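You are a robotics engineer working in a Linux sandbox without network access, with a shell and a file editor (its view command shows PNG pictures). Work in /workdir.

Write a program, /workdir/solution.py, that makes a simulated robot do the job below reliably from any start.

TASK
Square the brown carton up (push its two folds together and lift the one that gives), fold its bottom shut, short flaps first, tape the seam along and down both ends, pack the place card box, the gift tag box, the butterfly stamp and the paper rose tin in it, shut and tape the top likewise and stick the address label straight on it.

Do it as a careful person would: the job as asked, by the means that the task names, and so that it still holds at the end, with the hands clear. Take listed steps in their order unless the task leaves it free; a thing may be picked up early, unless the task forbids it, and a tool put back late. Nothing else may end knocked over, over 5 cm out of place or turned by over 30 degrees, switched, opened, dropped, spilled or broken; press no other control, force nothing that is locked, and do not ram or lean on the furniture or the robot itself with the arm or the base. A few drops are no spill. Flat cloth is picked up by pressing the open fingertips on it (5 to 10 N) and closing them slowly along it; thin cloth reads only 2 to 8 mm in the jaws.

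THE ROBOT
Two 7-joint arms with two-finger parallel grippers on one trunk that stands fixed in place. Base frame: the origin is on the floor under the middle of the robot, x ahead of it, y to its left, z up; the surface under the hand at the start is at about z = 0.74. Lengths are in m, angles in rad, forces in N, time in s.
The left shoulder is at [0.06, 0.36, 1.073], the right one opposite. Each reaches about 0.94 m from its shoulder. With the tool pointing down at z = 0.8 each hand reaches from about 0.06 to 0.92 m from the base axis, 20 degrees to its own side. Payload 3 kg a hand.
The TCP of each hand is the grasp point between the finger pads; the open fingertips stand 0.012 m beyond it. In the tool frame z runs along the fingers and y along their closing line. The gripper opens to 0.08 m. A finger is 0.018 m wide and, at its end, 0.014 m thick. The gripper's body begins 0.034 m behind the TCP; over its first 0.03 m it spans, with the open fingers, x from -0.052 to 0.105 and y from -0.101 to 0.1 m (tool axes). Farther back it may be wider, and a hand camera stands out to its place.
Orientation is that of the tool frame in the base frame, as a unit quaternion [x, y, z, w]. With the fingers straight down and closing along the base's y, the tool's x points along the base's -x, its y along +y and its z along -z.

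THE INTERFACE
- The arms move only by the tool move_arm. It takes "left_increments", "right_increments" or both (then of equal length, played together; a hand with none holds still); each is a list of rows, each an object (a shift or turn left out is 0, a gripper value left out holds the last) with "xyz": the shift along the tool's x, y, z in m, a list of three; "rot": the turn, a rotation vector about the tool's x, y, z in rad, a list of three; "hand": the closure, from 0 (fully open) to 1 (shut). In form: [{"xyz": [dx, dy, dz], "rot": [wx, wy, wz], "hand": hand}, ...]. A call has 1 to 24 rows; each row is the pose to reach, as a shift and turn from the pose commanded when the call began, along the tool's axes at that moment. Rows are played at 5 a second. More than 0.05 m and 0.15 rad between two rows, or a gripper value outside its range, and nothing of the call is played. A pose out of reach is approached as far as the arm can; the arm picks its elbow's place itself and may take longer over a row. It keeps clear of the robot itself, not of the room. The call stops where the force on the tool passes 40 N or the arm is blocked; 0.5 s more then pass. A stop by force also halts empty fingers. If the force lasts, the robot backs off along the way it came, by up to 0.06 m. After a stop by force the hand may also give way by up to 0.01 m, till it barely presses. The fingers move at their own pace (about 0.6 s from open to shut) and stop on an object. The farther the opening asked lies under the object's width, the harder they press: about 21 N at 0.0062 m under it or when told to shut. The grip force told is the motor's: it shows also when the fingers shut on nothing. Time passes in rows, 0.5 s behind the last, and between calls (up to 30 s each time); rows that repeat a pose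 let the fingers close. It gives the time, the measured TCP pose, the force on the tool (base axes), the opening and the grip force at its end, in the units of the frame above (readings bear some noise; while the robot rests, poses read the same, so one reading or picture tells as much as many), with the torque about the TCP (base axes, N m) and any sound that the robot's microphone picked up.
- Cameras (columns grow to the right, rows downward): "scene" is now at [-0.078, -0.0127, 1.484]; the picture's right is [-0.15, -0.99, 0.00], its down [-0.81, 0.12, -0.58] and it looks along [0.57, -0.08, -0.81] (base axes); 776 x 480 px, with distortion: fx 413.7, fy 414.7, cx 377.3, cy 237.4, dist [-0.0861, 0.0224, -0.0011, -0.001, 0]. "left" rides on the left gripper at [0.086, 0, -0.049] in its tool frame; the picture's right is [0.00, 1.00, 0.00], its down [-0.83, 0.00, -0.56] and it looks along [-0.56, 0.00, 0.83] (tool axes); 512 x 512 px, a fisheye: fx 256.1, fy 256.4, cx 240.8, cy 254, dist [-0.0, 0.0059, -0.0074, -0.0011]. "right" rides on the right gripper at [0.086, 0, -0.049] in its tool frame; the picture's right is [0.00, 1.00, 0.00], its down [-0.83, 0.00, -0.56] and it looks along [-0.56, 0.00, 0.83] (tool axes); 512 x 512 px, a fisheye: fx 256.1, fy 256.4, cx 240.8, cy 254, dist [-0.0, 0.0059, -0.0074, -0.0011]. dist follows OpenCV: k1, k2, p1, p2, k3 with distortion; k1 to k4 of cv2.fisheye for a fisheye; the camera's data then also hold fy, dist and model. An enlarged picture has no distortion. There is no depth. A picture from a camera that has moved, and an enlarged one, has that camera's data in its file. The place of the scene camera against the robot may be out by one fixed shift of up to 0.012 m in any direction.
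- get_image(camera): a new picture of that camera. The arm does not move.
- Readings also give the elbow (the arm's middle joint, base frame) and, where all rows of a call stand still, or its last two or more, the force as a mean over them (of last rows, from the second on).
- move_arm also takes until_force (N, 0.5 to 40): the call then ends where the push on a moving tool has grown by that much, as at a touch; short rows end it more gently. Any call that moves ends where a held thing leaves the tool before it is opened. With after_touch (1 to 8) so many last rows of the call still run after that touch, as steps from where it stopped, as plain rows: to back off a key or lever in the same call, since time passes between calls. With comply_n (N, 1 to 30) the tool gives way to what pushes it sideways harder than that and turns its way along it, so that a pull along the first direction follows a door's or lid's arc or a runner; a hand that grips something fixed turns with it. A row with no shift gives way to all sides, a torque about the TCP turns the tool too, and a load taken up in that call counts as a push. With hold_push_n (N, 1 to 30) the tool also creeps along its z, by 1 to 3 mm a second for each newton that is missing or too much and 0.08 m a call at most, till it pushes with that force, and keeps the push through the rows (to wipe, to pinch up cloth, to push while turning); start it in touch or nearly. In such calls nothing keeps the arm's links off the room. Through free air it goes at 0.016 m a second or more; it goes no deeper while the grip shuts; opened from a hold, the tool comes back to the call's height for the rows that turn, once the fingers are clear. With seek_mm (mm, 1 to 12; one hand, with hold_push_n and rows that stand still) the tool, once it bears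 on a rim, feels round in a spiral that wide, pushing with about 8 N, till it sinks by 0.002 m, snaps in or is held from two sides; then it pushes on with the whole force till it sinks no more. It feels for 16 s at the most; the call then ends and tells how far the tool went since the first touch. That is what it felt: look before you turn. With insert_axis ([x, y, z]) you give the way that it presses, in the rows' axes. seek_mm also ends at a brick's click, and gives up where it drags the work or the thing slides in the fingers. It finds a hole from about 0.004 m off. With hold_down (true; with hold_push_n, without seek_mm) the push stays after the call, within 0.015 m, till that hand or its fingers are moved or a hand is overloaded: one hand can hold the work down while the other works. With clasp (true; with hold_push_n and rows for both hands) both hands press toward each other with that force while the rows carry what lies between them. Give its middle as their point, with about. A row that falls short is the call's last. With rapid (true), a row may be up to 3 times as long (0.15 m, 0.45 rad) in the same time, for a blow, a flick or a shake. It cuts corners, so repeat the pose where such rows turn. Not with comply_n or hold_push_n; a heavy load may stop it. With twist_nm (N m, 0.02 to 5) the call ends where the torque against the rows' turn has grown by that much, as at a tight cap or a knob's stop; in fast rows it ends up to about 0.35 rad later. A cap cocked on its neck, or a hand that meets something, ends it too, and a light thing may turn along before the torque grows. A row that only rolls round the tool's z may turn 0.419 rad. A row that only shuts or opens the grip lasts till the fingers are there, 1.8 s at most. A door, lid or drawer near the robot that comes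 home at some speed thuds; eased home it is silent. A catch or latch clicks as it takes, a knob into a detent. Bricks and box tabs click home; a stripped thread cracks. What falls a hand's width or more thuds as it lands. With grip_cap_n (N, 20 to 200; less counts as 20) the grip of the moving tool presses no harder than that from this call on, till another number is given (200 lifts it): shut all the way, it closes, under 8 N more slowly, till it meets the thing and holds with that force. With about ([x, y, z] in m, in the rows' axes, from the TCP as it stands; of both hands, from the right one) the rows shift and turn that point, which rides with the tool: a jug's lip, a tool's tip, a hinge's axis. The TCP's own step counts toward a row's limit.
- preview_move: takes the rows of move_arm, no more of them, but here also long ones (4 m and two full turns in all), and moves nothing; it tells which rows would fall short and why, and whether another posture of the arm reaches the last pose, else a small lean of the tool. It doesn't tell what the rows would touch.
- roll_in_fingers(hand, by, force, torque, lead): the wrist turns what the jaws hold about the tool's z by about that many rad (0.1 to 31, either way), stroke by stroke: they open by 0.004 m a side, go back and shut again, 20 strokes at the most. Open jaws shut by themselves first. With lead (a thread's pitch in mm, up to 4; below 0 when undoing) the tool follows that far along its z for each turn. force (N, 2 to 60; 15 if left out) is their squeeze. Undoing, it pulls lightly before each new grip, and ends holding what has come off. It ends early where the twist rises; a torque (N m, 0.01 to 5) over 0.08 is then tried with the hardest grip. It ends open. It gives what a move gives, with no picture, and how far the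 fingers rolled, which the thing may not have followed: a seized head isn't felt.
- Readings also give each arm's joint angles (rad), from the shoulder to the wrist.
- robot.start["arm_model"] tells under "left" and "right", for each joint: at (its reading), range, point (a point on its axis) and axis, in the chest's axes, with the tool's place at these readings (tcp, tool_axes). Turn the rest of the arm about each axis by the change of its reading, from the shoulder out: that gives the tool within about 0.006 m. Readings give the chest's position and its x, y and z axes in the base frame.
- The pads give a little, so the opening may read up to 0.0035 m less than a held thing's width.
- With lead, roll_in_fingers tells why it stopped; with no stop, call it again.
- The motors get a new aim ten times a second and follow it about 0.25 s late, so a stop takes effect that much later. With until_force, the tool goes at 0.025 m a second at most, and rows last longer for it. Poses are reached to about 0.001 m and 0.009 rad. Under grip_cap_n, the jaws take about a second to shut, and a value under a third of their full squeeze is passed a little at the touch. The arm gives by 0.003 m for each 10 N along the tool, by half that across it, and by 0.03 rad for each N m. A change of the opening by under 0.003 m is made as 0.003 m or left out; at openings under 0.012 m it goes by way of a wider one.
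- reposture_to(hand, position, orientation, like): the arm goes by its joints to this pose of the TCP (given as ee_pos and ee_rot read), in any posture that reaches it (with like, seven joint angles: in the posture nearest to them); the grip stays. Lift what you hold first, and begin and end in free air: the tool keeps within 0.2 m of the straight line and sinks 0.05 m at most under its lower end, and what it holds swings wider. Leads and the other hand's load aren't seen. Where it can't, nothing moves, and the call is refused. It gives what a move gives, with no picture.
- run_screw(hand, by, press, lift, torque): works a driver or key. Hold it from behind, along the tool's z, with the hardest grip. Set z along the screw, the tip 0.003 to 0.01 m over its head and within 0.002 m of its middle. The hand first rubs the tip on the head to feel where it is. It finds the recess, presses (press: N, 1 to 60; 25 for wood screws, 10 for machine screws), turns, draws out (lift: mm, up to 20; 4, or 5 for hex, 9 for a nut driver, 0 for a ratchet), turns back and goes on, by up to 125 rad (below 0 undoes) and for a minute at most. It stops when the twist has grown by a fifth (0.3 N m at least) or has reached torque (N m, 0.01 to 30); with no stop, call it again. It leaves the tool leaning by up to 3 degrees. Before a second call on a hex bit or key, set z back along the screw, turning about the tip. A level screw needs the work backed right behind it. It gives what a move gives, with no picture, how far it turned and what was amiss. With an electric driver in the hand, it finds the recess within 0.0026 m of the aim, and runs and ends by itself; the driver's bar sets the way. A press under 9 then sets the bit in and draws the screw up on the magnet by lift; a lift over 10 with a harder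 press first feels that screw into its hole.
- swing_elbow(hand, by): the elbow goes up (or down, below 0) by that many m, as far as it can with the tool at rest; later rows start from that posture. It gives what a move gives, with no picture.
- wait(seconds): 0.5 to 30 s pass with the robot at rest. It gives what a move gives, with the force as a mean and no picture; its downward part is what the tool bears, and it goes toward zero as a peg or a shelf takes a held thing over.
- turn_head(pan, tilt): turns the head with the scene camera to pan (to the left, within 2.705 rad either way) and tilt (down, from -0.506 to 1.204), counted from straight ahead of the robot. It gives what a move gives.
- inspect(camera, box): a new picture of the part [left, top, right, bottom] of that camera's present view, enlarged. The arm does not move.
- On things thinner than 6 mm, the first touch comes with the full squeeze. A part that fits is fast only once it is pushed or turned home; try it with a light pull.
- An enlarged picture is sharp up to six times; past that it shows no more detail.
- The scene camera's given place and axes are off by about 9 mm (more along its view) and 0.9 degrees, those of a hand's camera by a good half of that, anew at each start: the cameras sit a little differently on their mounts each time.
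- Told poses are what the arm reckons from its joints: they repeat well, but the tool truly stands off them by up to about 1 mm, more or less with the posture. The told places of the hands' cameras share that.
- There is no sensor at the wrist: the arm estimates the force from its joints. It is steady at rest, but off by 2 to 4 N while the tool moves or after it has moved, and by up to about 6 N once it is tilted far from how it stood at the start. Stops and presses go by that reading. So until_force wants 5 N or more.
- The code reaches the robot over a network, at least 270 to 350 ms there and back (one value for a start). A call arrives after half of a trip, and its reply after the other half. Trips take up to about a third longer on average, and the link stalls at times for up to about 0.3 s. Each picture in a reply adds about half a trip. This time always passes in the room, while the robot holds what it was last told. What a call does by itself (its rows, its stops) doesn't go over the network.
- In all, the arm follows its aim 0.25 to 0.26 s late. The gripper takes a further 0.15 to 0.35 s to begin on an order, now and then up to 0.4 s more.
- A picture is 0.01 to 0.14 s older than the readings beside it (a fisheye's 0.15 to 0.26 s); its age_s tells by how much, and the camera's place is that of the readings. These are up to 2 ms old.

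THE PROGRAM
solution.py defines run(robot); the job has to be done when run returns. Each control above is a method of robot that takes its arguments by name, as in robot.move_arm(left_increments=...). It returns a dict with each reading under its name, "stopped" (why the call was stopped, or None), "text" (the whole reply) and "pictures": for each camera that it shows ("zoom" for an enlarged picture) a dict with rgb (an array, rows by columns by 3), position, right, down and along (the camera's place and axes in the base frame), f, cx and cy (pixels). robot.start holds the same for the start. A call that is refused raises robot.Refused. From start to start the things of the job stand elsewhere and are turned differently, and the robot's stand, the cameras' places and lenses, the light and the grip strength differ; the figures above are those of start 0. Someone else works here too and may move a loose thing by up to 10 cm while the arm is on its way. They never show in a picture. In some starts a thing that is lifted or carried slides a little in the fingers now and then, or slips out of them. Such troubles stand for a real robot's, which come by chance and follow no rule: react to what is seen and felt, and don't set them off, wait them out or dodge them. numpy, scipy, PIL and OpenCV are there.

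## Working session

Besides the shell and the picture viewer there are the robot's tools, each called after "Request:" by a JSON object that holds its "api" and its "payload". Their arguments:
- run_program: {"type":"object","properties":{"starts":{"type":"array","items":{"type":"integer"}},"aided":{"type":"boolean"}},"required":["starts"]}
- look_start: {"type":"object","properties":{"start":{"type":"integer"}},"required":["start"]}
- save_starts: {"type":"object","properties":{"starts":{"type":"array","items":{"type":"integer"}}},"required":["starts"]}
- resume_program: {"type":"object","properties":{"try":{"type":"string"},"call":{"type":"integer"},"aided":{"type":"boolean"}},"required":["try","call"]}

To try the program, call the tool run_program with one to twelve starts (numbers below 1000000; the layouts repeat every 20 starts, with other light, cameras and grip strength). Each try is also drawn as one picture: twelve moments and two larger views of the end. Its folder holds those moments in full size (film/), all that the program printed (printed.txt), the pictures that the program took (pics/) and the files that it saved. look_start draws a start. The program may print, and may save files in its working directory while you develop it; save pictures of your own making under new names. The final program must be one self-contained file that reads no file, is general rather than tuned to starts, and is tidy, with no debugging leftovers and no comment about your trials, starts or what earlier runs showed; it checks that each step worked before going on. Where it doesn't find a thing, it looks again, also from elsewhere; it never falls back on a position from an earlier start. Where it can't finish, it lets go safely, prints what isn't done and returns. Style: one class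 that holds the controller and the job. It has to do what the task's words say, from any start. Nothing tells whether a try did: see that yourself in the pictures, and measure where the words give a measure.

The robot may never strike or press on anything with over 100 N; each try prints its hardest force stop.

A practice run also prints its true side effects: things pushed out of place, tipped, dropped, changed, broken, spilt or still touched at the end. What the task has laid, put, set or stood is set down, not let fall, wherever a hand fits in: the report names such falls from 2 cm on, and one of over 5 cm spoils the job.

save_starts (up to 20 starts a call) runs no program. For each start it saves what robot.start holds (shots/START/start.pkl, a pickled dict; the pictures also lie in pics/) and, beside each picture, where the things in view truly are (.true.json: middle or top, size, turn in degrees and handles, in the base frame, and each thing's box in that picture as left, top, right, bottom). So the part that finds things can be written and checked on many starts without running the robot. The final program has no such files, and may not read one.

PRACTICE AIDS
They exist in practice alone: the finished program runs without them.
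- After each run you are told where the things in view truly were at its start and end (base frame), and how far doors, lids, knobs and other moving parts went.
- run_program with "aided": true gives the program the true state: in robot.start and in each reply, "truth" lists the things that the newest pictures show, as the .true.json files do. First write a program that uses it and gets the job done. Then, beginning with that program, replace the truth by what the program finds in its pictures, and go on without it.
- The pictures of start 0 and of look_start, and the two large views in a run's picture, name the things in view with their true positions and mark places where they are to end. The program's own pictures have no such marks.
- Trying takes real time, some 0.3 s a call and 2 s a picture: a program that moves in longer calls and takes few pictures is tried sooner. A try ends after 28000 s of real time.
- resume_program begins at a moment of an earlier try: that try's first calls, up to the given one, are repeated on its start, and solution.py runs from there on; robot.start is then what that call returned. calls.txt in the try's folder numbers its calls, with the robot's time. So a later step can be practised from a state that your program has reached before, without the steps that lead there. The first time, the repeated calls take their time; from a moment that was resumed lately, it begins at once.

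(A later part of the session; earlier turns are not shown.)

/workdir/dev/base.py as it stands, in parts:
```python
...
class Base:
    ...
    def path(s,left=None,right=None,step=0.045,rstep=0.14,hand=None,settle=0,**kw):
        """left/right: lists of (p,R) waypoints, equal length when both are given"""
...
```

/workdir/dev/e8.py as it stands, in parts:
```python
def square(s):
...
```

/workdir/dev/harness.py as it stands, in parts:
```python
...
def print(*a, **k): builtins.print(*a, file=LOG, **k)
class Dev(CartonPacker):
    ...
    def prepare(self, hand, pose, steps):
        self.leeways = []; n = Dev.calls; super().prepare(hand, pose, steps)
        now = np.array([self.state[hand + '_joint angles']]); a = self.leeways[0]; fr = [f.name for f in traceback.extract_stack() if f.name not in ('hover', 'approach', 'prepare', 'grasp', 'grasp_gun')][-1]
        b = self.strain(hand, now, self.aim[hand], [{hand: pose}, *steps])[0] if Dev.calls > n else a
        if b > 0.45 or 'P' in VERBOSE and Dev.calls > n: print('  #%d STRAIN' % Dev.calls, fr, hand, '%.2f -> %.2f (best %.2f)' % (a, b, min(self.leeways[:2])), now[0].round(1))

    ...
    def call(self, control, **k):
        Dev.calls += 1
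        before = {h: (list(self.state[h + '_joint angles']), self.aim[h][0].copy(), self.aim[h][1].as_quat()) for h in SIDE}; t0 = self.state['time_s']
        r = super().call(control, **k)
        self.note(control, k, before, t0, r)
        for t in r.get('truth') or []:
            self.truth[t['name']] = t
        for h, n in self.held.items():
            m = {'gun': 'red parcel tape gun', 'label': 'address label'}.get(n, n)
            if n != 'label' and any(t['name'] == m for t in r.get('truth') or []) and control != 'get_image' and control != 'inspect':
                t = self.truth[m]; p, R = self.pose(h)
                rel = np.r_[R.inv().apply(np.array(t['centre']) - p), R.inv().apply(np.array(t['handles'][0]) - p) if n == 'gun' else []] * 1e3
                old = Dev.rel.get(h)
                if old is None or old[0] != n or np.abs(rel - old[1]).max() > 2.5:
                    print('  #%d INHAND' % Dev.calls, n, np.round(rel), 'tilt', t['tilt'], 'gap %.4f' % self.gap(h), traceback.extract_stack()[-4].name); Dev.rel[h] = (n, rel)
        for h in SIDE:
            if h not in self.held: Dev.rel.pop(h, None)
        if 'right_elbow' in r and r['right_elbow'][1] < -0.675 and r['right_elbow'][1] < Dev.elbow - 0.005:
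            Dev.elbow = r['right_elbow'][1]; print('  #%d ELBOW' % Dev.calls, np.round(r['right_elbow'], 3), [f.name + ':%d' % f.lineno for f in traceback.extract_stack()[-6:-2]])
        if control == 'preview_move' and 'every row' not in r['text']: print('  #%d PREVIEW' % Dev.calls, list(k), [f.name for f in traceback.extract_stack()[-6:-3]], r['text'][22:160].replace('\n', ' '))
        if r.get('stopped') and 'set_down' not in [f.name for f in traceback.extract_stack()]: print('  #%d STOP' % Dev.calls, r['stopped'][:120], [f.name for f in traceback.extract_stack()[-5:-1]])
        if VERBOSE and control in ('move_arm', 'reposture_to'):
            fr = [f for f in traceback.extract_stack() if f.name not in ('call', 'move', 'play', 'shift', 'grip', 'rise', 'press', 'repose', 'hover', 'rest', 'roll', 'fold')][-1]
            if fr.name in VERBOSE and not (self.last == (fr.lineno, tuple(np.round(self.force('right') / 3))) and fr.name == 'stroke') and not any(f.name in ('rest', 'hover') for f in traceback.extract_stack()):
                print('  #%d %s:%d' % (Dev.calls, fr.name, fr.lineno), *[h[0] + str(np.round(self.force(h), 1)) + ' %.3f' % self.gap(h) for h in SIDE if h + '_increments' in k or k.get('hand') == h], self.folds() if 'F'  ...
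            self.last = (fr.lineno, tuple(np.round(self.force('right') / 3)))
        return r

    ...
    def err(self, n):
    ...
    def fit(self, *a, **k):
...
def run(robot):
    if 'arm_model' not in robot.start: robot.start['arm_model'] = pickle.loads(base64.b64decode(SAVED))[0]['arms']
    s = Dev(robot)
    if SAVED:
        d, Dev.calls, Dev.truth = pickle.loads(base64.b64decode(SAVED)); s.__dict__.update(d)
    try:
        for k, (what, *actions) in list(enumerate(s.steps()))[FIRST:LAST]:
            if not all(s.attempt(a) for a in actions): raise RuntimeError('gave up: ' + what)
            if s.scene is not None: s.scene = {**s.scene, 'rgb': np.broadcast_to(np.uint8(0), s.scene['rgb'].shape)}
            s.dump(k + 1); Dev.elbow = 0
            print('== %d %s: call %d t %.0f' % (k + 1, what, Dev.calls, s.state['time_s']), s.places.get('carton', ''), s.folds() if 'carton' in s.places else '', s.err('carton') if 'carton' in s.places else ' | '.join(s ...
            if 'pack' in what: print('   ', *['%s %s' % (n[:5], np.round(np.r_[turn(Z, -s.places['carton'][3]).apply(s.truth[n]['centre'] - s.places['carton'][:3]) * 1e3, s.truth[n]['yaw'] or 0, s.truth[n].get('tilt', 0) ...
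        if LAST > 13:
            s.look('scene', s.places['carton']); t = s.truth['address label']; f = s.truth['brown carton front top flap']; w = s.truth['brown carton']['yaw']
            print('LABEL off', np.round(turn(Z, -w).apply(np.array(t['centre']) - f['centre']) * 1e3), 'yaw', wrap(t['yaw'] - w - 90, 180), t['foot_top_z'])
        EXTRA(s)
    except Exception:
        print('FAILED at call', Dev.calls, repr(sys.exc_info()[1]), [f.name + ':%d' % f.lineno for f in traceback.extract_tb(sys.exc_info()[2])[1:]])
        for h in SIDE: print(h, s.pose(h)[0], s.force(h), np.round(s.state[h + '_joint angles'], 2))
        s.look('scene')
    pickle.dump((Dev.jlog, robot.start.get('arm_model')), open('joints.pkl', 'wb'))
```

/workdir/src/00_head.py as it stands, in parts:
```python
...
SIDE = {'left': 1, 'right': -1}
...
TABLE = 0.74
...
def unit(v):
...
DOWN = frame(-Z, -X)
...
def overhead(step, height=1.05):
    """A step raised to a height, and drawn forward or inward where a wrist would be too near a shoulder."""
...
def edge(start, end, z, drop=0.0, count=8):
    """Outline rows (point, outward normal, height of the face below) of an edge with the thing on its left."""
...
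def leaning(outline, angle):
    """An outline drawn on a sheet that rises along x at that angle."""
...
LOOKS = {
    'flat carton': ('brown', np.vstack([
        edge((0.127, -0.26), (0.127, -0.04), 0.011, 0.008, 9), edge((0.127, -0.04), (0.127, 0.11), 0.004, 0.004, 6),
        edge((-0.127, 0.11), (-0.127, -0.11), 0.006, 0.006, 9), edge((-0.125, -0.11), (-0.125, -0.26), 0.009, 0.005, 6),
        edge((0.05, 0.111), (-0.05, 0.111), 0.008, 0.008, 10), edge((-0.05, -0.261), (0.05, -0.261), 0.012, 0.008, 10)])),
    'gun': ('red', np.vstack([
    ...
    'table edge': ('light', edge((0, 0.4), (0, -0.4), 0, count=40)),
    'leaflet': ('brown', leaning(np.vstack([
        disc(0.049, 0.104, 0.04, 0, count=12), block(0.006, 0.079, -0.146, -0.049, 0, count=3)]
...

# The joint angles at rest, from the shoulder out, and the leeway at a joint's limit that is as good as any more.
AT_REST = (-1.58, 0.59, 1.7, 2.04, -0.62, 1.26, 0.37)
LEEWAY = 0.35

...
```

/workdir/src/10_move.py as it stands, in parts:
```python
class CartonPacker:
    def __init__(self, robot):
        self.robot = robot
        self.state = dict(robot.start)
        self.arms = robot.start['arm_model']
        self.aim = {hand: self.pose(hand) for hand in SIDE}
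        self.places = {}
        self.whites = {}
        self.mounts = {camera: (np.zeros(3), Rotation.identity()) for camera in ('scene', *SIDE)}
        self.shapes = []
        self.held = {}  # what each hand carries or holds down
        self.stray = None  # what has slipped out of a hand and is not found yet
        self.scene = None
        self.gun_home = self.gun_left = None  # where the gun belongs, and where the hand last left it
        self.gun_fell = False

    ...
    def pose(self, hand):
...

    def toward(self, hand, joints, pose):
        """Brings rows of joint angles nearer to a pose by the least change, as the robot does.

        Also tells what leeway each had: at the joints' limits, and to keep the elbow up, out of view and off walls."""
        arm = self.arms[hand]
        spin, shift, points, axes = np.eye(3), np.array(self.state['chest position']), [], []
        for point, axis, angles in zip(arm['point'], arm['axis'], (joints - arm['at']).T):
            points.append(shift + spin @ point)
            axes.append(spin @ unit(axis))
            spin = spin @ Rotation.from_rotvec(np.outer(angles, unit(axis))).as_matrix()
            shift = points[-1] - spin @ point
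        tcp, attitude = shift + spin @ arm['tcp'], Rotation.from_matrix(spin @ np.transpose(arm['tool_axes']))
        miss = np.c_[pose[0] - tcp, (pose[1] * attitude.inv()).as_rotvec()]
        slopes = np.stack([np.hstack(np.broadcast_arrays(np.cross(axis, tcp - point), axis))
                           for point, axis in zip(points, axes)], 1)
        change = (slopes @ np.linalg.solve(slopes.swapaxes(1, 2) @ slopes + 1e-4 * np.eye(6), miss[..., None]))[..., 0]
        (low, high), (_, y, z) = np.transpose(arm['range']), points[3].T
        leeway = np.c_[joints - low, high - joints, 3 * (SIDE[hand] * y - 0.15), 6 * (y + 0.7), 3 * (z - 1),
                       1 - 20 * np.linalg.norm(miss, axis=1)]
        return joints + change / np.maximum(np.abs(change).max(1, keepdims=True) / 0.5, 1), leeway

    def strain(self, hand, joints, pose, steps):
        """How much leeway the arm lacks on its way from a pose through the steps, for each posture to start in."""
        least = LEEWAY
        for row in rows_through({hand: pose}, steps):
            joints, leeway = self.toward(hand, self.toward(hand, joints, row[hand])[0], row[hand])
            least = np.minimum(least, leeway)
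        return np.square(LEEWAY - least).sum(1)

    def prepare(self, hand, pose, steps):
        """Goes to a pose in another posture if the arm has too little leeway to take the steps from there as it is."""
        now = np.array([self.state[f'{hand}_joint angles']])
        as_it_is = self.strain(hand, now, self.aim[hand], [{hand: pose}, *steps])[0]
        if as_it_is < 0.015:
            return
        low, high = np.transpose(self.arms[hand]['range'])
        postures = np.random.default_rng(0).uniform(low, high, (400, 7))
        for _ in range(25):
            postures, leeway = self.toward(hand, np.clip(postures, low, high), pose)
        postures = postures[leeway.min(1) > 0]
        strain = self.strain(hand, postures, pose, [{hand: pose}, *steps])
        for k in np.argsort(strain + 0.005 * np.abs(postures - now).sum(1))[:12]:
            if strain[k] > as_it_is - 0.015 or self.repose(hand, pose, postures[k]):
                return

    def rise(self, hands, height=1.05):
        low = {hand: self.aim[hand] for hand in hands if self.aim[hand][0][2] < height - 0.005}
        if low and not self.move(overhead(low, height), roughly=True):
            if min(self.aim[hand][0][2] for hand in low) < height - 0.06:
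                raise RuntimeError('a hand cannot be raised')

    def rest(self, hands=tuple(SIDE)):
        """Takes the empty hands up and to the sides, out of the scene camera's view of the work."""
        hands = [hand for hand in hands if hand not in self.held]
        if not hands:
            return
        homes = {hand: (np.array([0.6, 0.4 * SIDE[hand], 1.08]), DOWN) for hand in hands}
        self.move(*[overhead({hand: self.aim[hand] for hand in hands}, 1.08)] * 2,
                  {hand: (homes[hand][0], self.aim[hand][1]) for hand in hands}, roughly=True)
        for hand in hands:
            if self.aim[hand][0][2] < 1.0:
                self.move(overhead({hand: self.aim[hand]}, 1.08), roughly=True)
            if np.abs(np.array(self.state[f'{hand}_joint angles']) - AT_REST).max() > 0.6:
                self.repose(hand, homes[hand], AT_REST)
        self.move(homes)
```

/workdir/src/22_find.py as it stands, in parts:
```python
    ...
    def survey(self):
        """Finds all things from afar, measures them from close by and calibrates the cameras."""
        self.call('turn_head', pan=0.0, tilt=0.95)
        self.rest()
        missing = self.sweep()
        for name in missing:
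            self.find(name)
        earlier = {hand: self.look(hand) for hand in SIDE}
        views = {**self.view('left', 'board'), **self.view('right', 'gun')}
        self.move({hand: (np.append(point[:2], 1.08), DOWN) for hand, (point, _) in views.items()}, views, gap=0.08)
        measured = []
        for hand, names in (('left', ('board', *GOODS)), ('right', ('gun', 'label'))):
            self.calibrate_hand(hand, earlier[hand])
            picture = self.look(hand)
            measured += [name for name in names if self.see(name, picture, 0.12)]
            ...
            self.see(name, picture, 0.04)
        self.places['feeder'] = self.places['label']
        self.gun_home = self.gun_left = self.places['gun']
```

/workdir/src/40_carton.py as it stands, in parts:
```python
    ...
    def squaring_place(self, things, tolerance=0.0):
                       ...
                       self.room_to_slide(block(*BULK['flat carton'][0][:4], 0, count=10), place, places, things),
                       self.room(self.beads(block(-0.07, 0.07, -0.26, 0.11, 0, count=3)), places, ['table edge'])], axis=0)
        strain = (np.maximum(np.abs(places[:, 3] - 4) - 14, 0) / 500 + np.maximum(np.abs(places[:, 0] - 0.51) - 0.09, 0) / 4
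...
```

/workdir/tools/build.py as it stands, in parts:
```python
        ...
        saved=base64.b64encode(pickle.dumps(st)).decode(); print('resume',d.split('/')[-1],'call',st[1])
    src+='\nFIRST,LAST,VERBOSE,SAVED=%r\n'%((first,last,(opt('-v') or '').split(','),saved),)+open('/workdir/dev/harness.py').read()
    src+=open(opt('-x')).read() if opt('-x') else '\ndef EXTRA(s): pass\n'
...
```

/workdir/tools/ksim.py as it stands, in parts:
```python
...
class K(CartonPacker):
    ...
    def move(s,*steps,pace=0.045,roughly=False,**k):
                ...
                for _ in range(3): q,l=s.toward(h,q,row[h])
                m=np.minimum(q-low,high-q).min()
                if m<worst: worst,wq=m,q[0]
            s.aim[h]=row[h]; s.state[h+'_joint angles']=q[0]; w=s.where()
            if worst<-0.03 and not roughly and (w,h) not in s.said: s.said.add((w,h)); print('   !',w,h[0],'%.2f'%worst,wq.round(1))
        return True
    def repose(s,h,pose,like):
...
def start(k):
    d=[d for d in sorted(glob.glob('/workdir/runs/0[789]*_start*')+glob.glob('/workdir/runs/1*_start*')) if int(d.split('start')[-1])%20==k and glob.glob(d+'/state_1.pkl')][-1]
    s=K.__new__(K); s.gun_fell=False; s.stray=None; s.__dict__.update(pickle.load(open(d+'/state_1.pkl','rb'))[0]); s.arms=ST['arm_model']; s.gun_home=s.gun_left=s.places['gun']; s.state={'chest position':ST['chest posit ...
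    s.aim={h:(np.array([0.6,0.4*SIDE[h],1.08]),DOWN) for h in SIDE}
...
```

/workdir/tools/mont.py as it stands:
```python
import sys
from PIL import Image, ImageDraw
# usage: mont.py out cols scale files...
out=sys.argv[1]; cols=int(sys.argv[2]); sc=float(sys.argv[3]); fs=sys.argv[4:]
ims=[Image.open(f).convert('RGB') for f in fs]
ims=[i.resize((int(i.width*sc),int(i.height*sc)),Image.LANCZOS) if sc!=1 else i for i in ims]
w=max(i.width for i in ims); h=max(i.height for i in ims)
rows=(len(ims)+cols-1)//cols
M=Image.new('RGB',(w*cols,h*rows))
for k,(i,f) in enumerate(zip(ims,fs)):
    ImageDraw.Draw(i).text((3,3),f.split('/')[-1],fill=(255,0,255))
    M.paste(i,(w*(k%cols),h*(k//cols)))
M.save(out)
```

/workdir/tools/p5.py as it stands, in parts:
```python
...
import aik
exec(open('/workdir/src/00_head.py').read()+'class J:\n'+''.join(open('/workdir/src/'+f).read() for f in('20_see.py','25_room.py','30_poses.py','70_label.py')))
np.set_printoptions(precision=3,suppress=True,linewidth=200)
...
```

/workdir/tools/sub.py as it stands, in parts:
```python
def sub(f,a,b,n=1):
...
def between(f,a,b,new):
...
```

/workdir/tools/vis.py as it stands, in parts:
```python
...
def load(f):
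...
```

```bash
cd /workdir; cp -r src dev/src_ctx12; cat tools/jv.py | head -20; python3 - <<'E'
exec(open('/workdir/tools/sub.py').read())
between('10_move.py','''    def toward(self, hand, joints, pose):''','''    def strain(self, hand, joints, pose, steps):''','''    def toward(self, hand, joints, pose):
        """Brings rows of joint angles nearer to a pose by the least change, as the robot does.

        Also tells what leeway each had: at the joints' limits, to keep the elbow up and out of view, to keep the
        arm off the wall on its right, and between the bulges of its forearm and its shoulder."""
        arm, side = self.arms[hand], SIDE[hand]
        spin, shift, points, axes = np.eye(3), np.array(self.state['chest position']), [], []
        for point, axis, angles in zip(arm['point'], arm['axis'], (joints - arm['at']).T):
            points.append(shift + spin @ point)
            axes.append(spin @ unit(axis))
            spin = spin @ Rotation.from_rotvec(np.outer(angles, unit(axis))).as_matrix()
            shift = points[-1] - spin @ point
        tcp, attitude = shift + spin @ arm['tcp'], Rotation.from_matrix(spin @ np.transpose(arm['tool_axes']))
        miss = np.c_[pose[0] - tcp, (pose[1] * attitude.inv()).as_rotvec()]
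        slopes = np.stack([np.hstack(np.broadcast_arrays(np.cross(axis, tcp - point), axis))
                           for point, axis in zip(points, axes)], 1)
        change = (slopes @ np.linalg.solve(slopes.swapaxes(1, 2) @ slopes + 1e-4 * np.eye(6), miss[..., None]))[..., 0]
        (low, high), elbow = np.transpose(arm['range']), points[3]
        forearm = points[5] + axes[4] * ((elbow - points[5]) * axes[4]).sum(1, keepdims=True)
        bulges = np.linalg.norm(points[5] - points[1] - side * (0.09 * axes[5] - 0.075 * axes[1]), axis=1)
        leeway = np.c_[joints - low, high - joints, 3 * (side * elbow[:, 1] - 0.15), 3 * (elbow[:, 2] - 1),
                       6 * np.minimum(elbow[:, 1] + 0.7, forearm[:, 1] + 0.715), 6 * (bulges - 0.13),
                       1 - 20 * np.linalg.norm(miss, axis=1)]
        return joints + change / np.maximum(np.abs(change).max(1, keepdims=True) / 0.5, 1), leeway

''')
E
cat tools/sub.py; cat > tools/lee.py <<'E'
"""lee.py run from to: leeways after each call"""
import sys; sys.path.insert(0,'/workdir/tools')
exec(open('/workdir/tools/off.py').read())
d=glob.glob('/workdir/runs/%s*'%sys.argv[1])[0]; J,arms=pickle.load(open(d+'/joints.pkl','rb'))
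s=CartonPacker.__new__(CartonPacker); s.arms=arms; s.state={'chest position':[0,0,1.073]}
for j in J:
    if int(sys.argv[2])<=j['n']<=int(sys.argv[3]):
        for h in SIDE:
            if h+'_increments' in j['k'] or j['k'].get('hand')==h:
                q,p,r=j['after'][h][:3]; l=s.toward(h,np.array([q]),(p,Rotation.from_quat(r)))[1][0]
                print(j['n'],h[0],j['stack'][-4:-1],np.round(q,2),l[14:].round(2),(j['stopped'] or '')[:30])
E
ls -d runs/081*; grep -h "TROUBLE at" runs/081_start59/log.txt runs/081_start50/log.txt runs/081_start52/log.txt runs/081_start40/log.txt 2>/dev/null | cut -c1-150
```

```text
import sys; sys.path.insert(0,'/workdir/tools')
from jl import *
L,am=pickle.load(open(glob.glob('/workdir/runs/%s/joints.pkl'%sys.argv[1])[0],'rb'))
for c in L:
    if int(sys.argv[2])<=c['n']<=int(sys.argv[3]):
        for h in ARM:
            if h+'_increments' in c['k'] or c['k'].get('hand')==h: a=c['after'][h]; print(c['n'],c['control'][:4],c['stack'][-3:-1],h[0],a[1],a[4].round(0),np.round(a[0],1),'%.1fs'%c['dt'])
def sub(f,a,b,n=1):
    p=('/workdir/src/' if f[0].isdigit() else '/workdir/')+f; s=open(p).read(); assert a in s,(f,a); open(p,'w').write(s.replace(a,b) if n==0 else s.replace(a,b,n))
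def between(f,a,b,new):
    p=('/workdir/src/' if f[0].isdigit() else '/workdir/')+f; s=open(p).read(); i=s.index(a); j=s.index(b,i+1) if b else len(s); open(p,'w').write(s[:i]+new+s[j:])
runs/081_start40
runs/081_start42
runs/081_start45
runs/081_start48
runs/081_start50
runs/081_start52
runs/081_start53
runs/081_start54
runs/081_start58
runs/081_start59
TROUBLE at call 33 t 87 ['square_up:941', 'open_folds:920', 'slide_flat:903', 'approach:863', 'hover:856', 'move:318']
TROUBLE at call 43 t 127 ['square_up:941', 'open_folds:920', 'slide_flat:903', 'approach:863', 'hover:856', 'move:318']
TROUBLE at call 53 t 167 ['square_up:941', 'open_folds:920', 'slide_flat:903', 'approach:863', 'hover:856', 'move:318']
TROUBLE at call 417 t 1003 ['<lambda>:1251', 'turn_on:1029', 'play:846', 'move:318']
TROUBLE at call 438 t 1054 ['<lambda>:1251', 'turn_on:1024', 'approach:870', 'find:579']
TROUBLE at call 463 t 1119 ['<lambda>:1251', 'turn_on:1025', 'play:846', 'move:318']
TROUBLE at call 519 t 1217 ['lay_label:1348', 'rest:418', 'move:318']
TROUBLE at call 24 t 59 ['make_room:895', 'slide_gun:1132', 'grasp_gun:1121', 'grasp:1096', 'play:846', 'move:318']
TROUBLE at call 34 t 89 ['make_room:895', 'slide_gun:1132', 'grasp_gun:1121', 'grasp:1096', 'play:846', 'move:318']
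TROUBLE at call 44 t 117 ['make_room:895', 'slide_gun:1132', 'grasp_gun:1121', 'grasp:1096', 'play:846', 'move:318']
```

```bash
cd /workdir; python3 tools/lee.py 081_start59 32 33; python3 tools/lee.py 081_start50 416 417;  python3 tools/lee.py 081_start52 517 520; python3 tools/lee.py 081_start40 22 24
```

```text
32 r ['approach', 'hover', 'prepare'] [-0.98  1.19  2.    2.42 -1.01  1.55 -3.29] [1.21 0.66 0.89 0.94 0.96] 
33 l ['slide_flat', 'approach', 'hover'] [-1.57  1.4   1.73  2.82 -1.37  1.45 -3.37] [1.56 0.42 8.21 0.04 0.96] 
33 r ['slide_flat', 'approach', 'hover'] [-0.91  1.21  1.54  2.54 -1.39  1.26 -3.19] [1.18 0.54 0.94 0.53 0.94] 
416 l ['<lambda>', 'turn_on', 'play'] [-1.82  0.99  1.48  2.82 -1.44  0.99 -0.12] [1.47 0.72 8.04 0.02 0.95] 
416 r ['<lambda>', 'turn_on', 'play'] [-0.14  1.04  1.12  1.86 -1.11  1.04 -0.62] [0.53 0.6  2.23 1.84 0.95] 
417 l ['<lambda>', 'turn_on', 'play'] [-1.82  0.99  1.48  2.82 -1.44  0.99 -0.12] [1.47 0.72 8.04 0.02 0.93] 
417 r ['<lambda>', 'turn_on', 'play'] [-0.16  1.02  1.14  1.87 -1.09  1.05 -0.63] [0.54 0.63 2.22 1.83 0.97] 
517 l ['lay_label', 'release_label', 'shift'] [-1.07  0.83  1.21  1.96 -0.26  1.52 -0.1 ] [1.18 0.79 7.46 1.94 0.96] 
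518 r ['attempt', 'lay_label', 'play'] [ 0.08  0.76  0.69  1.98 -1.19  0.02  0.43] [0.41 0.78 2.49 1.73 0.94] 
519 l ['attempt', 'lay_label', 'rest'] [-1.    0.81  1.24  1.45 -0.23  2.   -0.15] [1.13 0.81 7.36 2.67 0.92] stopped in row 19 (right hand)
519 r ['attempt', 'lay_label', 'rest'] [-1.62  1.21  1.78  2.29 -0.74  0.94 -0.72] [1.51 0.6  0.03 1.21 0.93] stopped in row 19 (right hand)
23 r ['grasp_gun', 'grasp', 'play'] [-2.05  0.22  1.87  3.01 -0.8   0.29  0.57] [0.85 1.16 1.58 0.01 0.97] 
24 r ['grasp_gun', 'grasp', 'play'] [-1.5   0.05  1.44  3.03 -0.44  0.12  0.34] [0.69 1.16 1.91 0.01 0.99] 
```

```bash
cd /workdir; python3 - <<'E'
exec(open('/workdir/tools/sub.py').read())
sub('10_move.py','''        """How much leeway the arm lacks on its way from a pose through the steps, for each posture to start in."""
        least = LEEWAY
''','''        """How near the arm comes to its limits on its way from a pose through the steps, for each posture to start in.

        Each limit that it reaches counts as 1, and those that it passes count more."""
        least = np.inf
''')
sub('10_move.py','''        return np.square(LEEWAY - least).sum(1)
''','''        return (np.exp(-np.maximum(least, 0) / LEEWAY) - np.minimum(least, 0) / LEEWAY).sum(1)
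''')
between('10_move.py','''        if as_it_is < 0.015:''','''    def rise(''','''        if as_it_is < 0.2:
            return
        low, high = np.transpose(self.arms[hand]['range'])
        postures = np.random.default_rng(0).uniform(low, high, (400, 7))
        for _ in range(25):
            postures, leeway = self.toward(hand, np.clip(postures, low, high), pose)
        postures = postures[leeway.min(1) > 0]
        strain = self.strain(hand, postures, pose, [{hand: pose}, *steps]) + 0.02 * np.abs(postures - now).sum(1)
        while strain.min(initial=np.inf) < as_it_is - 0.05:
            best = postures[strain.argmin()]
            if self.repose(hand, pose, best):
                return
            strain[np.abs(postures - best).max(1) < 0.5] = np.inf

''')
sub('00_head.py','''# The joint angles at rest, from the shoulder out, and the leeway at a joint's limit that is as good as any more.''','''# The joint angles at rest, from the shoulder out, and the leeway at a limit over which its strain falls to a third.''')
sub('00_head.py','LEEWAY = 0.35','LEEWAY = 0.1')
between('10_move.py','''        homes = {hand: (np.array([0.6''',None,'''        homes = {hand: (np.array([0.6, 0.4 * SIDE[hand], 1.08]), DOWN) for hand in hands}
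        raised = overhead({hand: self.aim[hand] for hand in hands}, 1.08)
        self.move(raised, raised, {hand: (point + SIDE[hand] * np.clip(0.25 - SIDE[hand] * point[1], 0, 0.1) * Y, attitude)
                                   for hand, (point, attitude) in raised.items()}, roughly=True)
        for hand in hands:
            if self.aim[hand][0][2] < 1.0:
                self.move(overhead({hand: self.aim[hand]}, 1.08), roughly=True)
            if not self.repose(hand, homes[hand], AT_REST):
                self.move({hand: (homes[hand][0], self.aim[hand][1])}, roughly=True)
                self.repose(hand, homes[hand], AT_REST)
        self.move(homes)

''')
sub('tools/ksim.py','m=np.minimum(q-low,high-q).min()','m=min(np.minimum(q-low,high-q).min(),l[0,16],l[0,17])')
sub('tools/ksim.py',"if m<worst: worst,wq=m,q[0]","if m<worst: worst,wq,wk=m,q[0],np.r_[l[0,:14],9,9,l[0,16:18]].argmin()")
sub('tools/ksim.py',"worst<-0.03 and not roughly","worst<0.03 and not roughly")
sub('tools/ksim.py',"'%.2f'%worst,wq.round(1))","'%.2f'%worst,'k%d'%wk,wq.round(1))")
sub('tools/ksim.py',"b>0.3","b>1.0")
sub('dev/harness.py',"b > 0.45 or","b > 1.0 and fr != 'take_gun' or")
E
nproc; time (for k in 0 10 12 19; do python3 tools/ksim.py $k > /tmp/k$k.txt 2>&1 & done; wait); cat /tmp/k0.txt /tmp/k10.txt /tmp/k12.txt /tmp/k19.txt | sed 's/  */ /g'
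```

```text
2
layout 0
 open_folds r 9.00 -> 1.49 (1.46) [-1.6 1.3 2. 2.5 -1. 1.5 -3.6]
 ! open_folds r 0.02 k6 [-1.6 1.3 2. 2.5 -1. 1.5 -3.6]
 take_gun r 5.18 -> 4.59 (4.59) [-1.8 1. 2. 2.6 -1.5 1.1 -1.8]
 ! take_gun r 0.01 k16 [-1.6 1.3 1.9 2.3 -0.3 1.6 -2.4]
 ! stroke r -0.14 k16 [-1.6 1.7 1.4 2.3 -0.3 1.6 -3. ]
 ! put_gun_down r -0.14 k16 [-1.7 1.4 1.8 2.3 -0.2 1.7 -2.7]
 take_gun r 4.50 -> 4.50 (4.50) [-1.6 0.6 1.7 2. -0.6 1.3 0.4]
 roll_over l 8.81 -> 1.86 (1.85) [-1.7 0.7 1.8 2.7 1.6 0.7 -1.1]
 ! roll_over l -0.07 k10 [-1.9 0.7 1.5 3.1 1.6 0.9 -1.6]
 take_gun r 7.21 -> 5.19 (5.19) [ 1.3 -1.1 -1.1 2.6 -1.6 1.1 -1.8]
 take_gun r 7.21 -> 5.19 (5.19) [ 1.3 -1.1 -1.1 2.6 -1.6 1.1 -1.8]
layout 10
 take_gun r 4.04 -> 1.88 (1.88) [-1.8 0.6 2.5 2.7 -1.1 0.9 -1.5]
 take_gun r 4.04 -> 1.88 (1.88) [-1.8 0.6 2.5 2.7 -1.1 0.9 -1.5]
 spread_flaps r 4.33 -> 1.66 (1.66) [ 0.7 -0.2 0.3 2.4 -0.6 0.9 1.7]
 fold_long_flaps r 3.78 -> 2.20 (2.20) [ 0.5 -0.2 0.6 2.3 0.1 1. 1.3]
 take_gun r 5.11 -> 2.75 (2.75) [-1.8 0.6 2.5 2.7 -1.1 0.9 -1.5]
 ! turn_on l 0.03 k10 [ 1.2 -1. -1.6 3. -1.5 1. 0.2]
 take_gun r 5.11 -> 2.75 (2.75) [-1.8 0.6 2.5 2.7 -1.1 0.9 -1.5]
layout 12
 take_gun r 9.00 -> 5.31 (5.31) [-1.4 1.1 2. 2.6 -1.6 1.1 -1.8]
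 ! stroke r -0.13 k8 [-1.2 1.9 1.5 2.1 -0.4 1.4 -2.9]
 take_gun r 9.00 -> 5.31 (5.31) [-1.4 1.1 2. 2.6 -1.6 1.1 -1.8]
 spread_flaps r 3.39 -> 1.22 (1.22) [ 0.3 0. 0.7 2.2 -0.7 0.9 1.7]
 fold_long_flaps r 9.00 -> 1.60 (1.60) [-0.5 0.4 1.6 2.1 -0.5 1.1 1.7]
 take_gun r 9.00 -> 7.18 (7.18) [-1.4 1.1 2. 2.6 -1.6 1.1 -1.8]
 take_gun r 9.00 -> 7.18 (7.18) [-1.4 1.1 2. 2.6 -1.6 1.1 -1.8]
layout 19
 take_gun r 9.00 -> 5.08 (5.08) [ 1.5 -1. -1.1 2.6 -1.5 1.2 -1.7]
 ! stroke r -0.05 k1 [ 1.6 -1.8 -1.7 2.5 -0.4 1.4 -2.9]
 ! put_gun_down r -0.09 k16 [ 1.5 -1.5 -1.4 2.5 -0.3 1.5 -2.5]
 take_gun r 9.00 -> 5.08 (5.08) [ 1.5 -1. -1.1 2.6 -1.5 1.2 -1.7]
 fold_long_flaps r 2.53 -> 1.25 (1.25) [ 1. -0.2 0.1 2.3 0. 1. 1.4]
 take_gun r 9.00 -> 4.69 (4.69) [ 1.3 -0.8 -1. 2.6 -1.4 0.9 -1.7]
 take_gun r 9.00 -> 4.69 (4.69) [ 1.3 -0.8 -1. 2.6 -1.4 0.9 -1.7]
real	1m17.462s
user	2m14.229s
sys	0m16.542s
```

```bash
cd /workdir; cat > tools/lee2.py <<'E'
"""lee2.py runs: the least leeways met, per function"""
import sys; sys.path.insert(0,'/workdir/tools')
exec(open('/workdir/tools/off.py').read())
SK=('hover','approach','prepare','grasp','grasp_gun','where','move','play','shift','rise','roll','fold','grip','repose','press','call','<lambda>','<genexpr>')
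out={}
for d in sorted(glob.glob('/workdir/runs/%s*'%sys.argv[1])):
    J,arms=pickle.load(open(d+'/joints.pkl','rb'))
    s=CartonPacker.__new__(CartonPacker); s.arms=arms; s.state={'chest position':[0,0,1.073]}
    for j in J:
        for h in SIDE:
            if h+'_increments' in j['k'] or j['k'].get('hand')==h:
                q,p,r=j['after'][h][:3]; l=s.toward(h,np.array([q]),(p,Rotation.from_quat(r)))[1][0]
                f=[x for x in j['stack'] if x not in SK][-1]
                for k in range(18):
                    if l[k]<float(sys.argv[2]) and k not in (14,15):
                        o=out.setdefault((f,h[0],['lo%d'%(i+1) for i in range(7)][k] if k<7 else 'hi%d'%(k-6) if k<14 else {16:'wall',17:'bulge'}[k]),{}); st=d.split('start')[-1]; o[st]=min(o.get(st,9),l[k])
for k,v in out.items(): print(*k,' '.join('%s:%.2f'%x for x in v.items()))
E
python3 tools/lee2.py 081 0.12
```

```text
slide_gun r hi4 40:0.00 59:0.08
slide_gun r bulge 40:0.01 59:0.04
let_go r hi4 40:0.02
let_go r bulge 40:-0.01
rest l lo7 42:0.00 54:0.00 58:0.00 59:0.00
rest l hi2 42:0.01 54:0.00 58:0.01 59:0.00
open_folds r lo7 42:0.00 48:0.09
square_up r lo7 42:0.09
rest r lo7 42:0.00 45:0.00 48:-0.00 50:0.00 52:0.00 53:0.00 54:0.00 58:0.01 59:0.00
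rest r hi2 42:0.01 45:0.00 48:0.00 50:0.00 52:0.01 53:0.00 54:0.00 58:0.06 59:0.00
rest r wall 42:0.04 45:-0.09 48:-0.11 50:0.08 52:0.03 53:-0.18 54:-0.08 58:-0.17
stroke r wall 45:-0.00 48:0.07 53:-0.02 54:-0.03 58:-0.20
turn_on l bulge 45:0.03 50:0.02 52:0.02 54:0.06
turn_on l hi4 45:0.09 50:-0.00 52:0.07
fold_long_flaps r hi7 45:0.09 52:0.02
peel_label r wall 48:-0.15 54:-0.12 58:-0.12
stroke r lo7 50:0.01
let_go l bulge 50:0.02 59:0.08
spread_flaps r hi7 52:0.10
let_go r wall 52:0.04
slide_flat r lo7 53:0.10
take_gun r bulge 53:0.07
peel_label r bulge 54:0.06
take_gun r wall 58:-0.12
taped r lo6 58:0.00
fold_short_flaps r hi4 58:0.05
fold_short_flaps r bulge 58:0.02
slide_gun r wall 58:0.09
slide_flat l bulge 59:0.04
```

```bash
cd /workdir; ls runs/081_start52/pics | head -5; python3 tools/mont.py /tmp/m.png 2 0.8 $(ls runs/081_start52/pics/*scene.png | sed -n 2p) $(ls runs/081_start58/pics/*scene.png | sed -n 2p) $(ls runs/081_start53/pics/*scene.png | sed -n 2p) $(ls runs/081_start50/pics/*scene.png | sed -n 2p)
```

```text
000_left.json
000_left.png
000_right.json
000_right.png
000_scene.json
```

View /tmp/m.png

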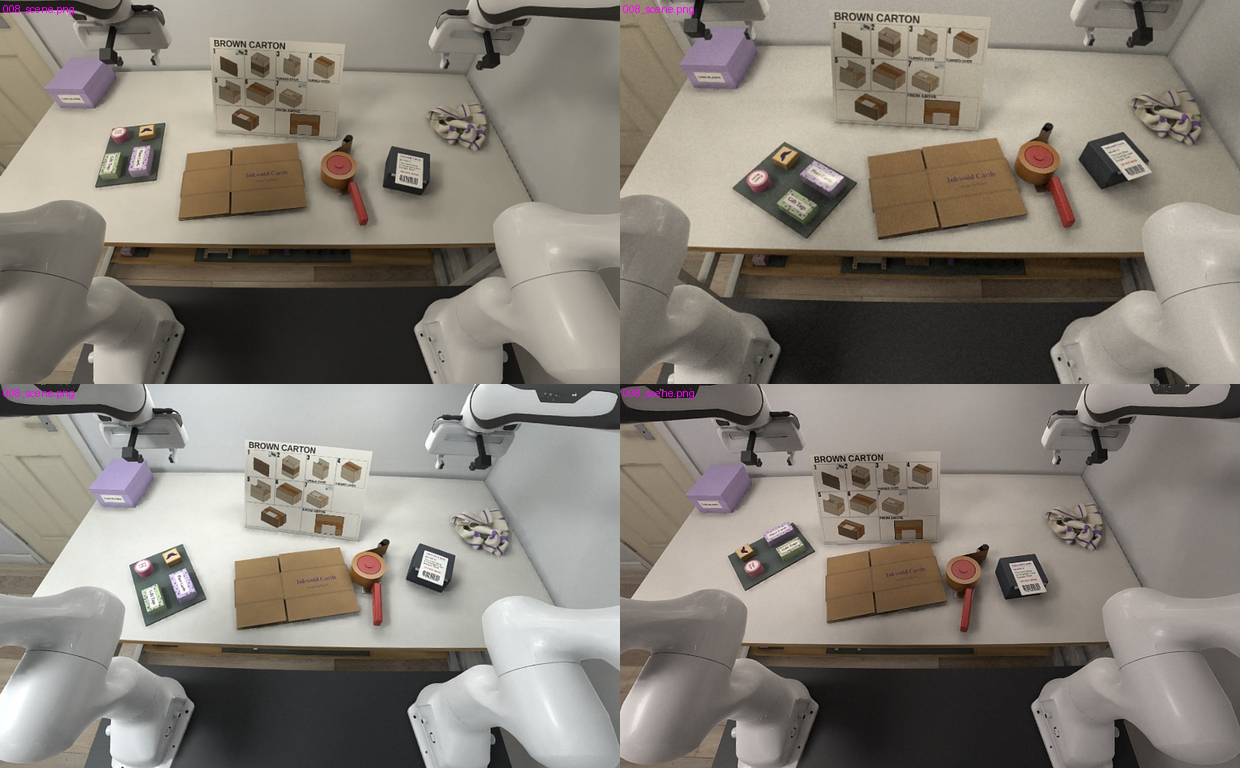

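```bash
cd /workdir; cat tools/off.py | head -30; cat > /tmp/w.py <<'E'
import sys; sys.path.insert(0,'/workdir/tools')
exec(open('/workdir/tools/off.py').read())
look=('light',edge((-0.2,0),(0.2,0),0,count=30))
for k in range(20):
    d=[d for d in sorted(glob.glob('/workdir/runs/0[6789]*_start*')) if int(d.split('start')[-1])%20==k and glob.glob(d+'/state_1.pkl') and glob.glob(d+'/pics/008_scene.png')][-1]
    st=pickle.load(open(d+'/state_1.pkl','rb'))[0]
    s=CartonPacker.__new__(CartonPacker); s.__dict__.update(st)
    p=dict(st['scene']); p['rgb']=np.array(Image.open(sorted(glob.glob(d+'/pics/0[01]*_scene.png'))[1]).convert('RGB'))
    e=s.places['table edge']
    pl,sc=s.fit(p,look,(0.6,-0.8,TABLE,e[3]),(0,0.15,0,2),0.005)
    pl2,sc2=s.fit(p,('dark',edge((0.2,0),(-0.2,0),0,count=30)),(0.6,-0.8,TABLE,e[3]),(0,0.15,0,2),0.005)
    print(k,d[-11:],e.round(3)[[0,3]],pl.round(3)[[1,3]],'%.2f'%sc,pl2.round(3)[[1,3]],'%.2f'%sc2)
E
python3 /tmp/w.py
```

```text
import sys,glob,json,pickle,time
from PIL import Image
exec(''.join(open(f).read() for f in sorted(glob.glob('/workdir/src/*.py'))))
np.set_printoptions(precision=3,suppress=True,linewidth=200)
def packer(run,stage):
    s=CartonPacker.__new__(CartonPacker); s.held={}; s.shapes=[]; s.dir=glob.glob('/workdir/runs/%s*'%run)[0]
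    d,_,s.truth=pickle.load(open(s.dir+'/state_%s.pkl'%stage,'rb')); s.__dict__.update(d); return s
def picture(s,name,camera='scene',attitude=None):
    f=glob.glob(s.dir+'/pics/%s*.png'%name)[0]; p=json.load(open(f[:-4]+'.json')); p={k:np.array(v) if isinstance(v,list) else v for k,v in p.items()}
    p['rgb']=np.array(Image.open(f).convert('RGB')); shift,spin=s.mounts[camera]
    if camera!='scene':
        M=np.c_[p['right'],p['down'],p['along']]@np.linalg.inv(np.array([[0,1,0],[-.83,0,-.56],[-.56,0,.83]]).T); shift=M@shift; p['attitude']=Rotation.from_matrix(M)
    p['position']=p['position']+shift; p.update({a:spin.apply(p[a]) for a in AXES}); p['white']=s.whites[camera]; return p
def draw(s,p,pts,im=None,col=(0,255,0)):
    im=p['rgb'].copy() if im is None else im
    for c,r in s.project(p,pts).T: cv2.circle(im,(int(round(c)),int(round(r))),1,col,-1)
    return im
def save(ims,cols=2,sc=1):
    ims=[cv2.resize(i,None,fx=sc,fy=sc,interpolation=cv2.INTER_AREA) for i in ims]; h=max(i.shape[0] for i in ims); w=max(i.shape[1] for i in ims)
    M=np.zeros((h*-(-len(ims)//cols),w*cols,3),np.uint8)
    for k,i in enumerate(ims): M[k//cols*h:k//cols*h+i.shape[0],k%cols*w:k%cols*w+i.shape[1]]=i
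    Image.fromarray(M).save('/tmp/m.png')
0 081_start40 [ 0.23  -0.065] [-0.92   1.849] 0.11 [-0.922  1.658] 0.16
1 079_start21 [0.279 0.394] [-0.807  3.36 ] 0.12 [-0.812  2.02 ] 0.22
2 081_start42 [ 0.38  -0.235] [-0.868  0.913] 0.13 [-0.871  0.913] 0.26
3 079_start23 [0.43  0.188] [-0.915 -0.577] 0.09 [-0.919 -0.003] 0.19
4 079_start24 [ 0.377 -0.045] [-0.867  0.146] 0.10 [-0.871  0.338] 0.21
5 081_start45 [ 0.278 -0.061] [-0.769  0.034] 0.11 [-0.771 -0.061] 0.28
6 079_start26 [ 0.428 -0.188] [-0.922  0.003] 0.08 [-0.926 -0.093] 0.19
7 079_start27 [ 0.328 -0.047] [-0.873 -2.152] 0.10 [-0.876 -1.961] 0.23
8 081_start48 [ 0.379 -0.032] [-0.865  0.351] 0.10 [-0.869  0.446] 0.22
9 /074_start9 [0.33  0.163] [-0.862  0.929] 0.10 [-0.865  1.12 ] 0.24
10 081_start50 [ 0.228 -0.309] [-0.72   2.083] 0.15 [-0.727 -0.022] 0.25
11 080_start31 [0.429 0.086] [-0.928  0.373] 0.09 [-0.93   0.469] 0.19
12 081_start52 [0.278 0.22 ] [-0.72  -1.311] 0.09 [-0.723 -1.119] 0.31
13 081_start53 [0.228 0.047] [-0.814  1.291] 0.13 [-0.818  1.1  ] 0.22
14 081_start54 [ 0.275 -0.339] [-0.86  -0.339] 0.09 [-0.865 -1.201] 0.18
15 080_start35 [ 0.328 -0.047] [-0.922 -0.908] 0.09 [-0.925 -0.908] 0.22
16 080_start36 [0.326 0.141] [-0.769 -0.624] 0.10 [-0.773 -0.529] 0.29
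17 080_start37 [0.329 0.066] [-0.924  0.545] 0.09 [-0.928  0.832] 0.21
18 081_start58 [0.277 0.376] [-0.916  2.578] 0.07 [-0.918  1.716] 0.11
19 081_start59 [0.231 0.032] [-0.813  2.233] 0.13 [-0.817  1.755] 0.24
```

```bash
cd /workdir; python3 - <<'E'
exec(open('/workdir/tools/sub.py').read())
sub('10_move.py','''6 * np.minimum(elbow[:, 1] + 0.7, forearm[:, 1] + 0.715), 6 * (bulges - 0.13),''','''6 * (np.minimum(elbow[:, 1] - 0.015, forearm[:, 1]) - self.wall - 0.01), 6 * (bulges - 0.13),''')
sub('10_move.py','''        self.scene = None
''','''        self.scene = None
        self.wall = None  # the y at which the table ends at the wall on the right
''')
sub('10_move.py','''            if not self.repose(hand, homes[hand], AT_REST):
''','''            far = np.abs(np.array(self.state[f'{hand}_joint angles']) - AT_REST).max() > 0.6
            if far and not self.repose(hand, homes[hand], AT_REST):
''')
sub('00_head.py','''    'leaflet': ('brown', leaning(''','''    'wall': ('dark', edge((0.2, 0), (-0.2, 0), 0, count=30)),
    'leaflet': ('brown', leaning(''')
sub('22_find.py','''        self.places['feeder'] = self.places['label']
''','''        self.places['feeder'] = self.places['label']
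        self.wall = self.fit(picture, LOOKS['wall'], (0.6, -0.8, TABLE, 0), (0, 0.18, 0, 2), 0.005)[0][1]
''')
sub('tools/ksim.py',"s.said=set();","s.said=set(); s.wall=-np.array([92,82,87,92,87,77,92,87,87,87,72,92,72,82,87,92,77,92,92,82])[k]/100;")
sub('tools/lee2.py',"s.arms=arms;","s.arms=arms; s.wall=-np.array([92,82,87,92,87,77,92,87,87,87,72,92,72,82,87,92,77,92,92,82])[int(d.split('start')[-1])%20]/100;")
sub('tools/lee.py',"s.arms=arms;","s.arms=arms; s.wall=-np.array([92,82,87,92,87,77,92,87,87,87,72,92,72,82,87,92,77,92,92,82])[int(d.split('start')[-1])%20]/100;")
sub('dev/harness.py',"' | '.join(s.err(n) for n in s.places))","'wall %.2f' % s.wall)")
sub('dev/harness.py',"r['right_elbow'][1] < -0.675 and","r['right_elbow'][1] < (self.wall or -0.72) + 0.04 and")
E
grep -n "def toward" -A4 src/10_move.py | head -3; time (seq 0 19 | xargs -P2 -I{} sh -c 'OMP_NUM_THREADS=1 python3 tools/ksim.py {} > /tmp/k{}.txt 2>&1'); for k in $(seq 0 19); do cat /tmp/k$k.txt | grep -E "layout|!|ERR|Error" | sed 's/  */ /g' | tr '\n' ';'; echo; done
```

```text
119:    def toward(self, hand, joints, pose):
120-        """Brings rows of joint angles nearer to a pose by the least change, as the robot does.
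121-
layout 0; ! open_folds r 0.03 k6 [-1.6 1.3 2. 2.5 -1. 1.5 -3.6]; ! roll_over l -0.07 k10 [-1.9 0.7 1.5 3.1 1.6 0.9 -1.6]; ! stroke r 0.02 k1 [ 1.4 -1.7 -1.9 2.4 -0.4 1.5 -3.1];
layout 1; ! stroke r 0.00 k8 [-1.2 1.7 1.5 2. -0.3 1.5 -3. ];
layout 2; ! stroke r 0.03 k8 [-1.3 1.7 1.4 2.2 -0.3 1.4 -3.1];
layout 3;
layout 4; ! stroke r -0.02 k8 [-1.3 1.7 1.3 2.1 -0.4 1.4 -3.1];
layout 5; ! stroke r 0.03 k1 [ 1.6 -1.7 -1.7 2.5 -0.3 1.3 -3. ];
layout 6;
layout 7; ! stroke r -0.02 k8 [-1.2 1.8 1.3 2. -0.3 1.4 -3.1];
layout 8; ! stroke r 0.00 k1 [ 1.9 -1.7 -1.9 2.1 -0.4 1.4 -3.2];
layout 9; ! square_up r 0.01 k13 [ 1.2 0.4 -0.5 2.1 0.2 0.7 2.1]; ! stroke r 0.02 k1 [ 1.8 -1.7 -1.8 2.1 -0.3 1.4 -3.1];
layout 10; ! turn_on l 0.03 k10 [ 1.2 -1. -1.6 3. -1.5 1. 0.2];
layout 11; ! slide_flat r 0.02 k13 [ 0.4 0.5 0. 2.3 -0. 0.3 2.1];
layout 12; ! stroke r -0.13 k8 [-1.2 1.9 1.5 2.1 -0.4 1.4 -2.9];
layout 13;
layout 14; ! stroke r 0.03 k1 [ 1.8 -1.7 -1.9 2.2 -0.3 1.3 -3.1];
layout 15;
layout 16; ! stroke r -0.06 k8 [-1.4 1.8 1.4 2.4 -0.4 1.3 -2.9];
layout 17; ! square_up r -0.03 k13 [ 1.1 0.4 -0.4 2.2 0.2 0.6 2.1]; ! stroke r 0.03 k1 [ 1.8 -1.7 -1.9 2.1 -0.4 1.5 -3.2];
layout 18;
layout 19; ! stroke r -0.05 k1 [ 1.6 -1.8 -1.7 2.5 -0.4 1.4 -2.9];
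real	4m34.521s
user	7m49.024s
sys	1m1.850s
```

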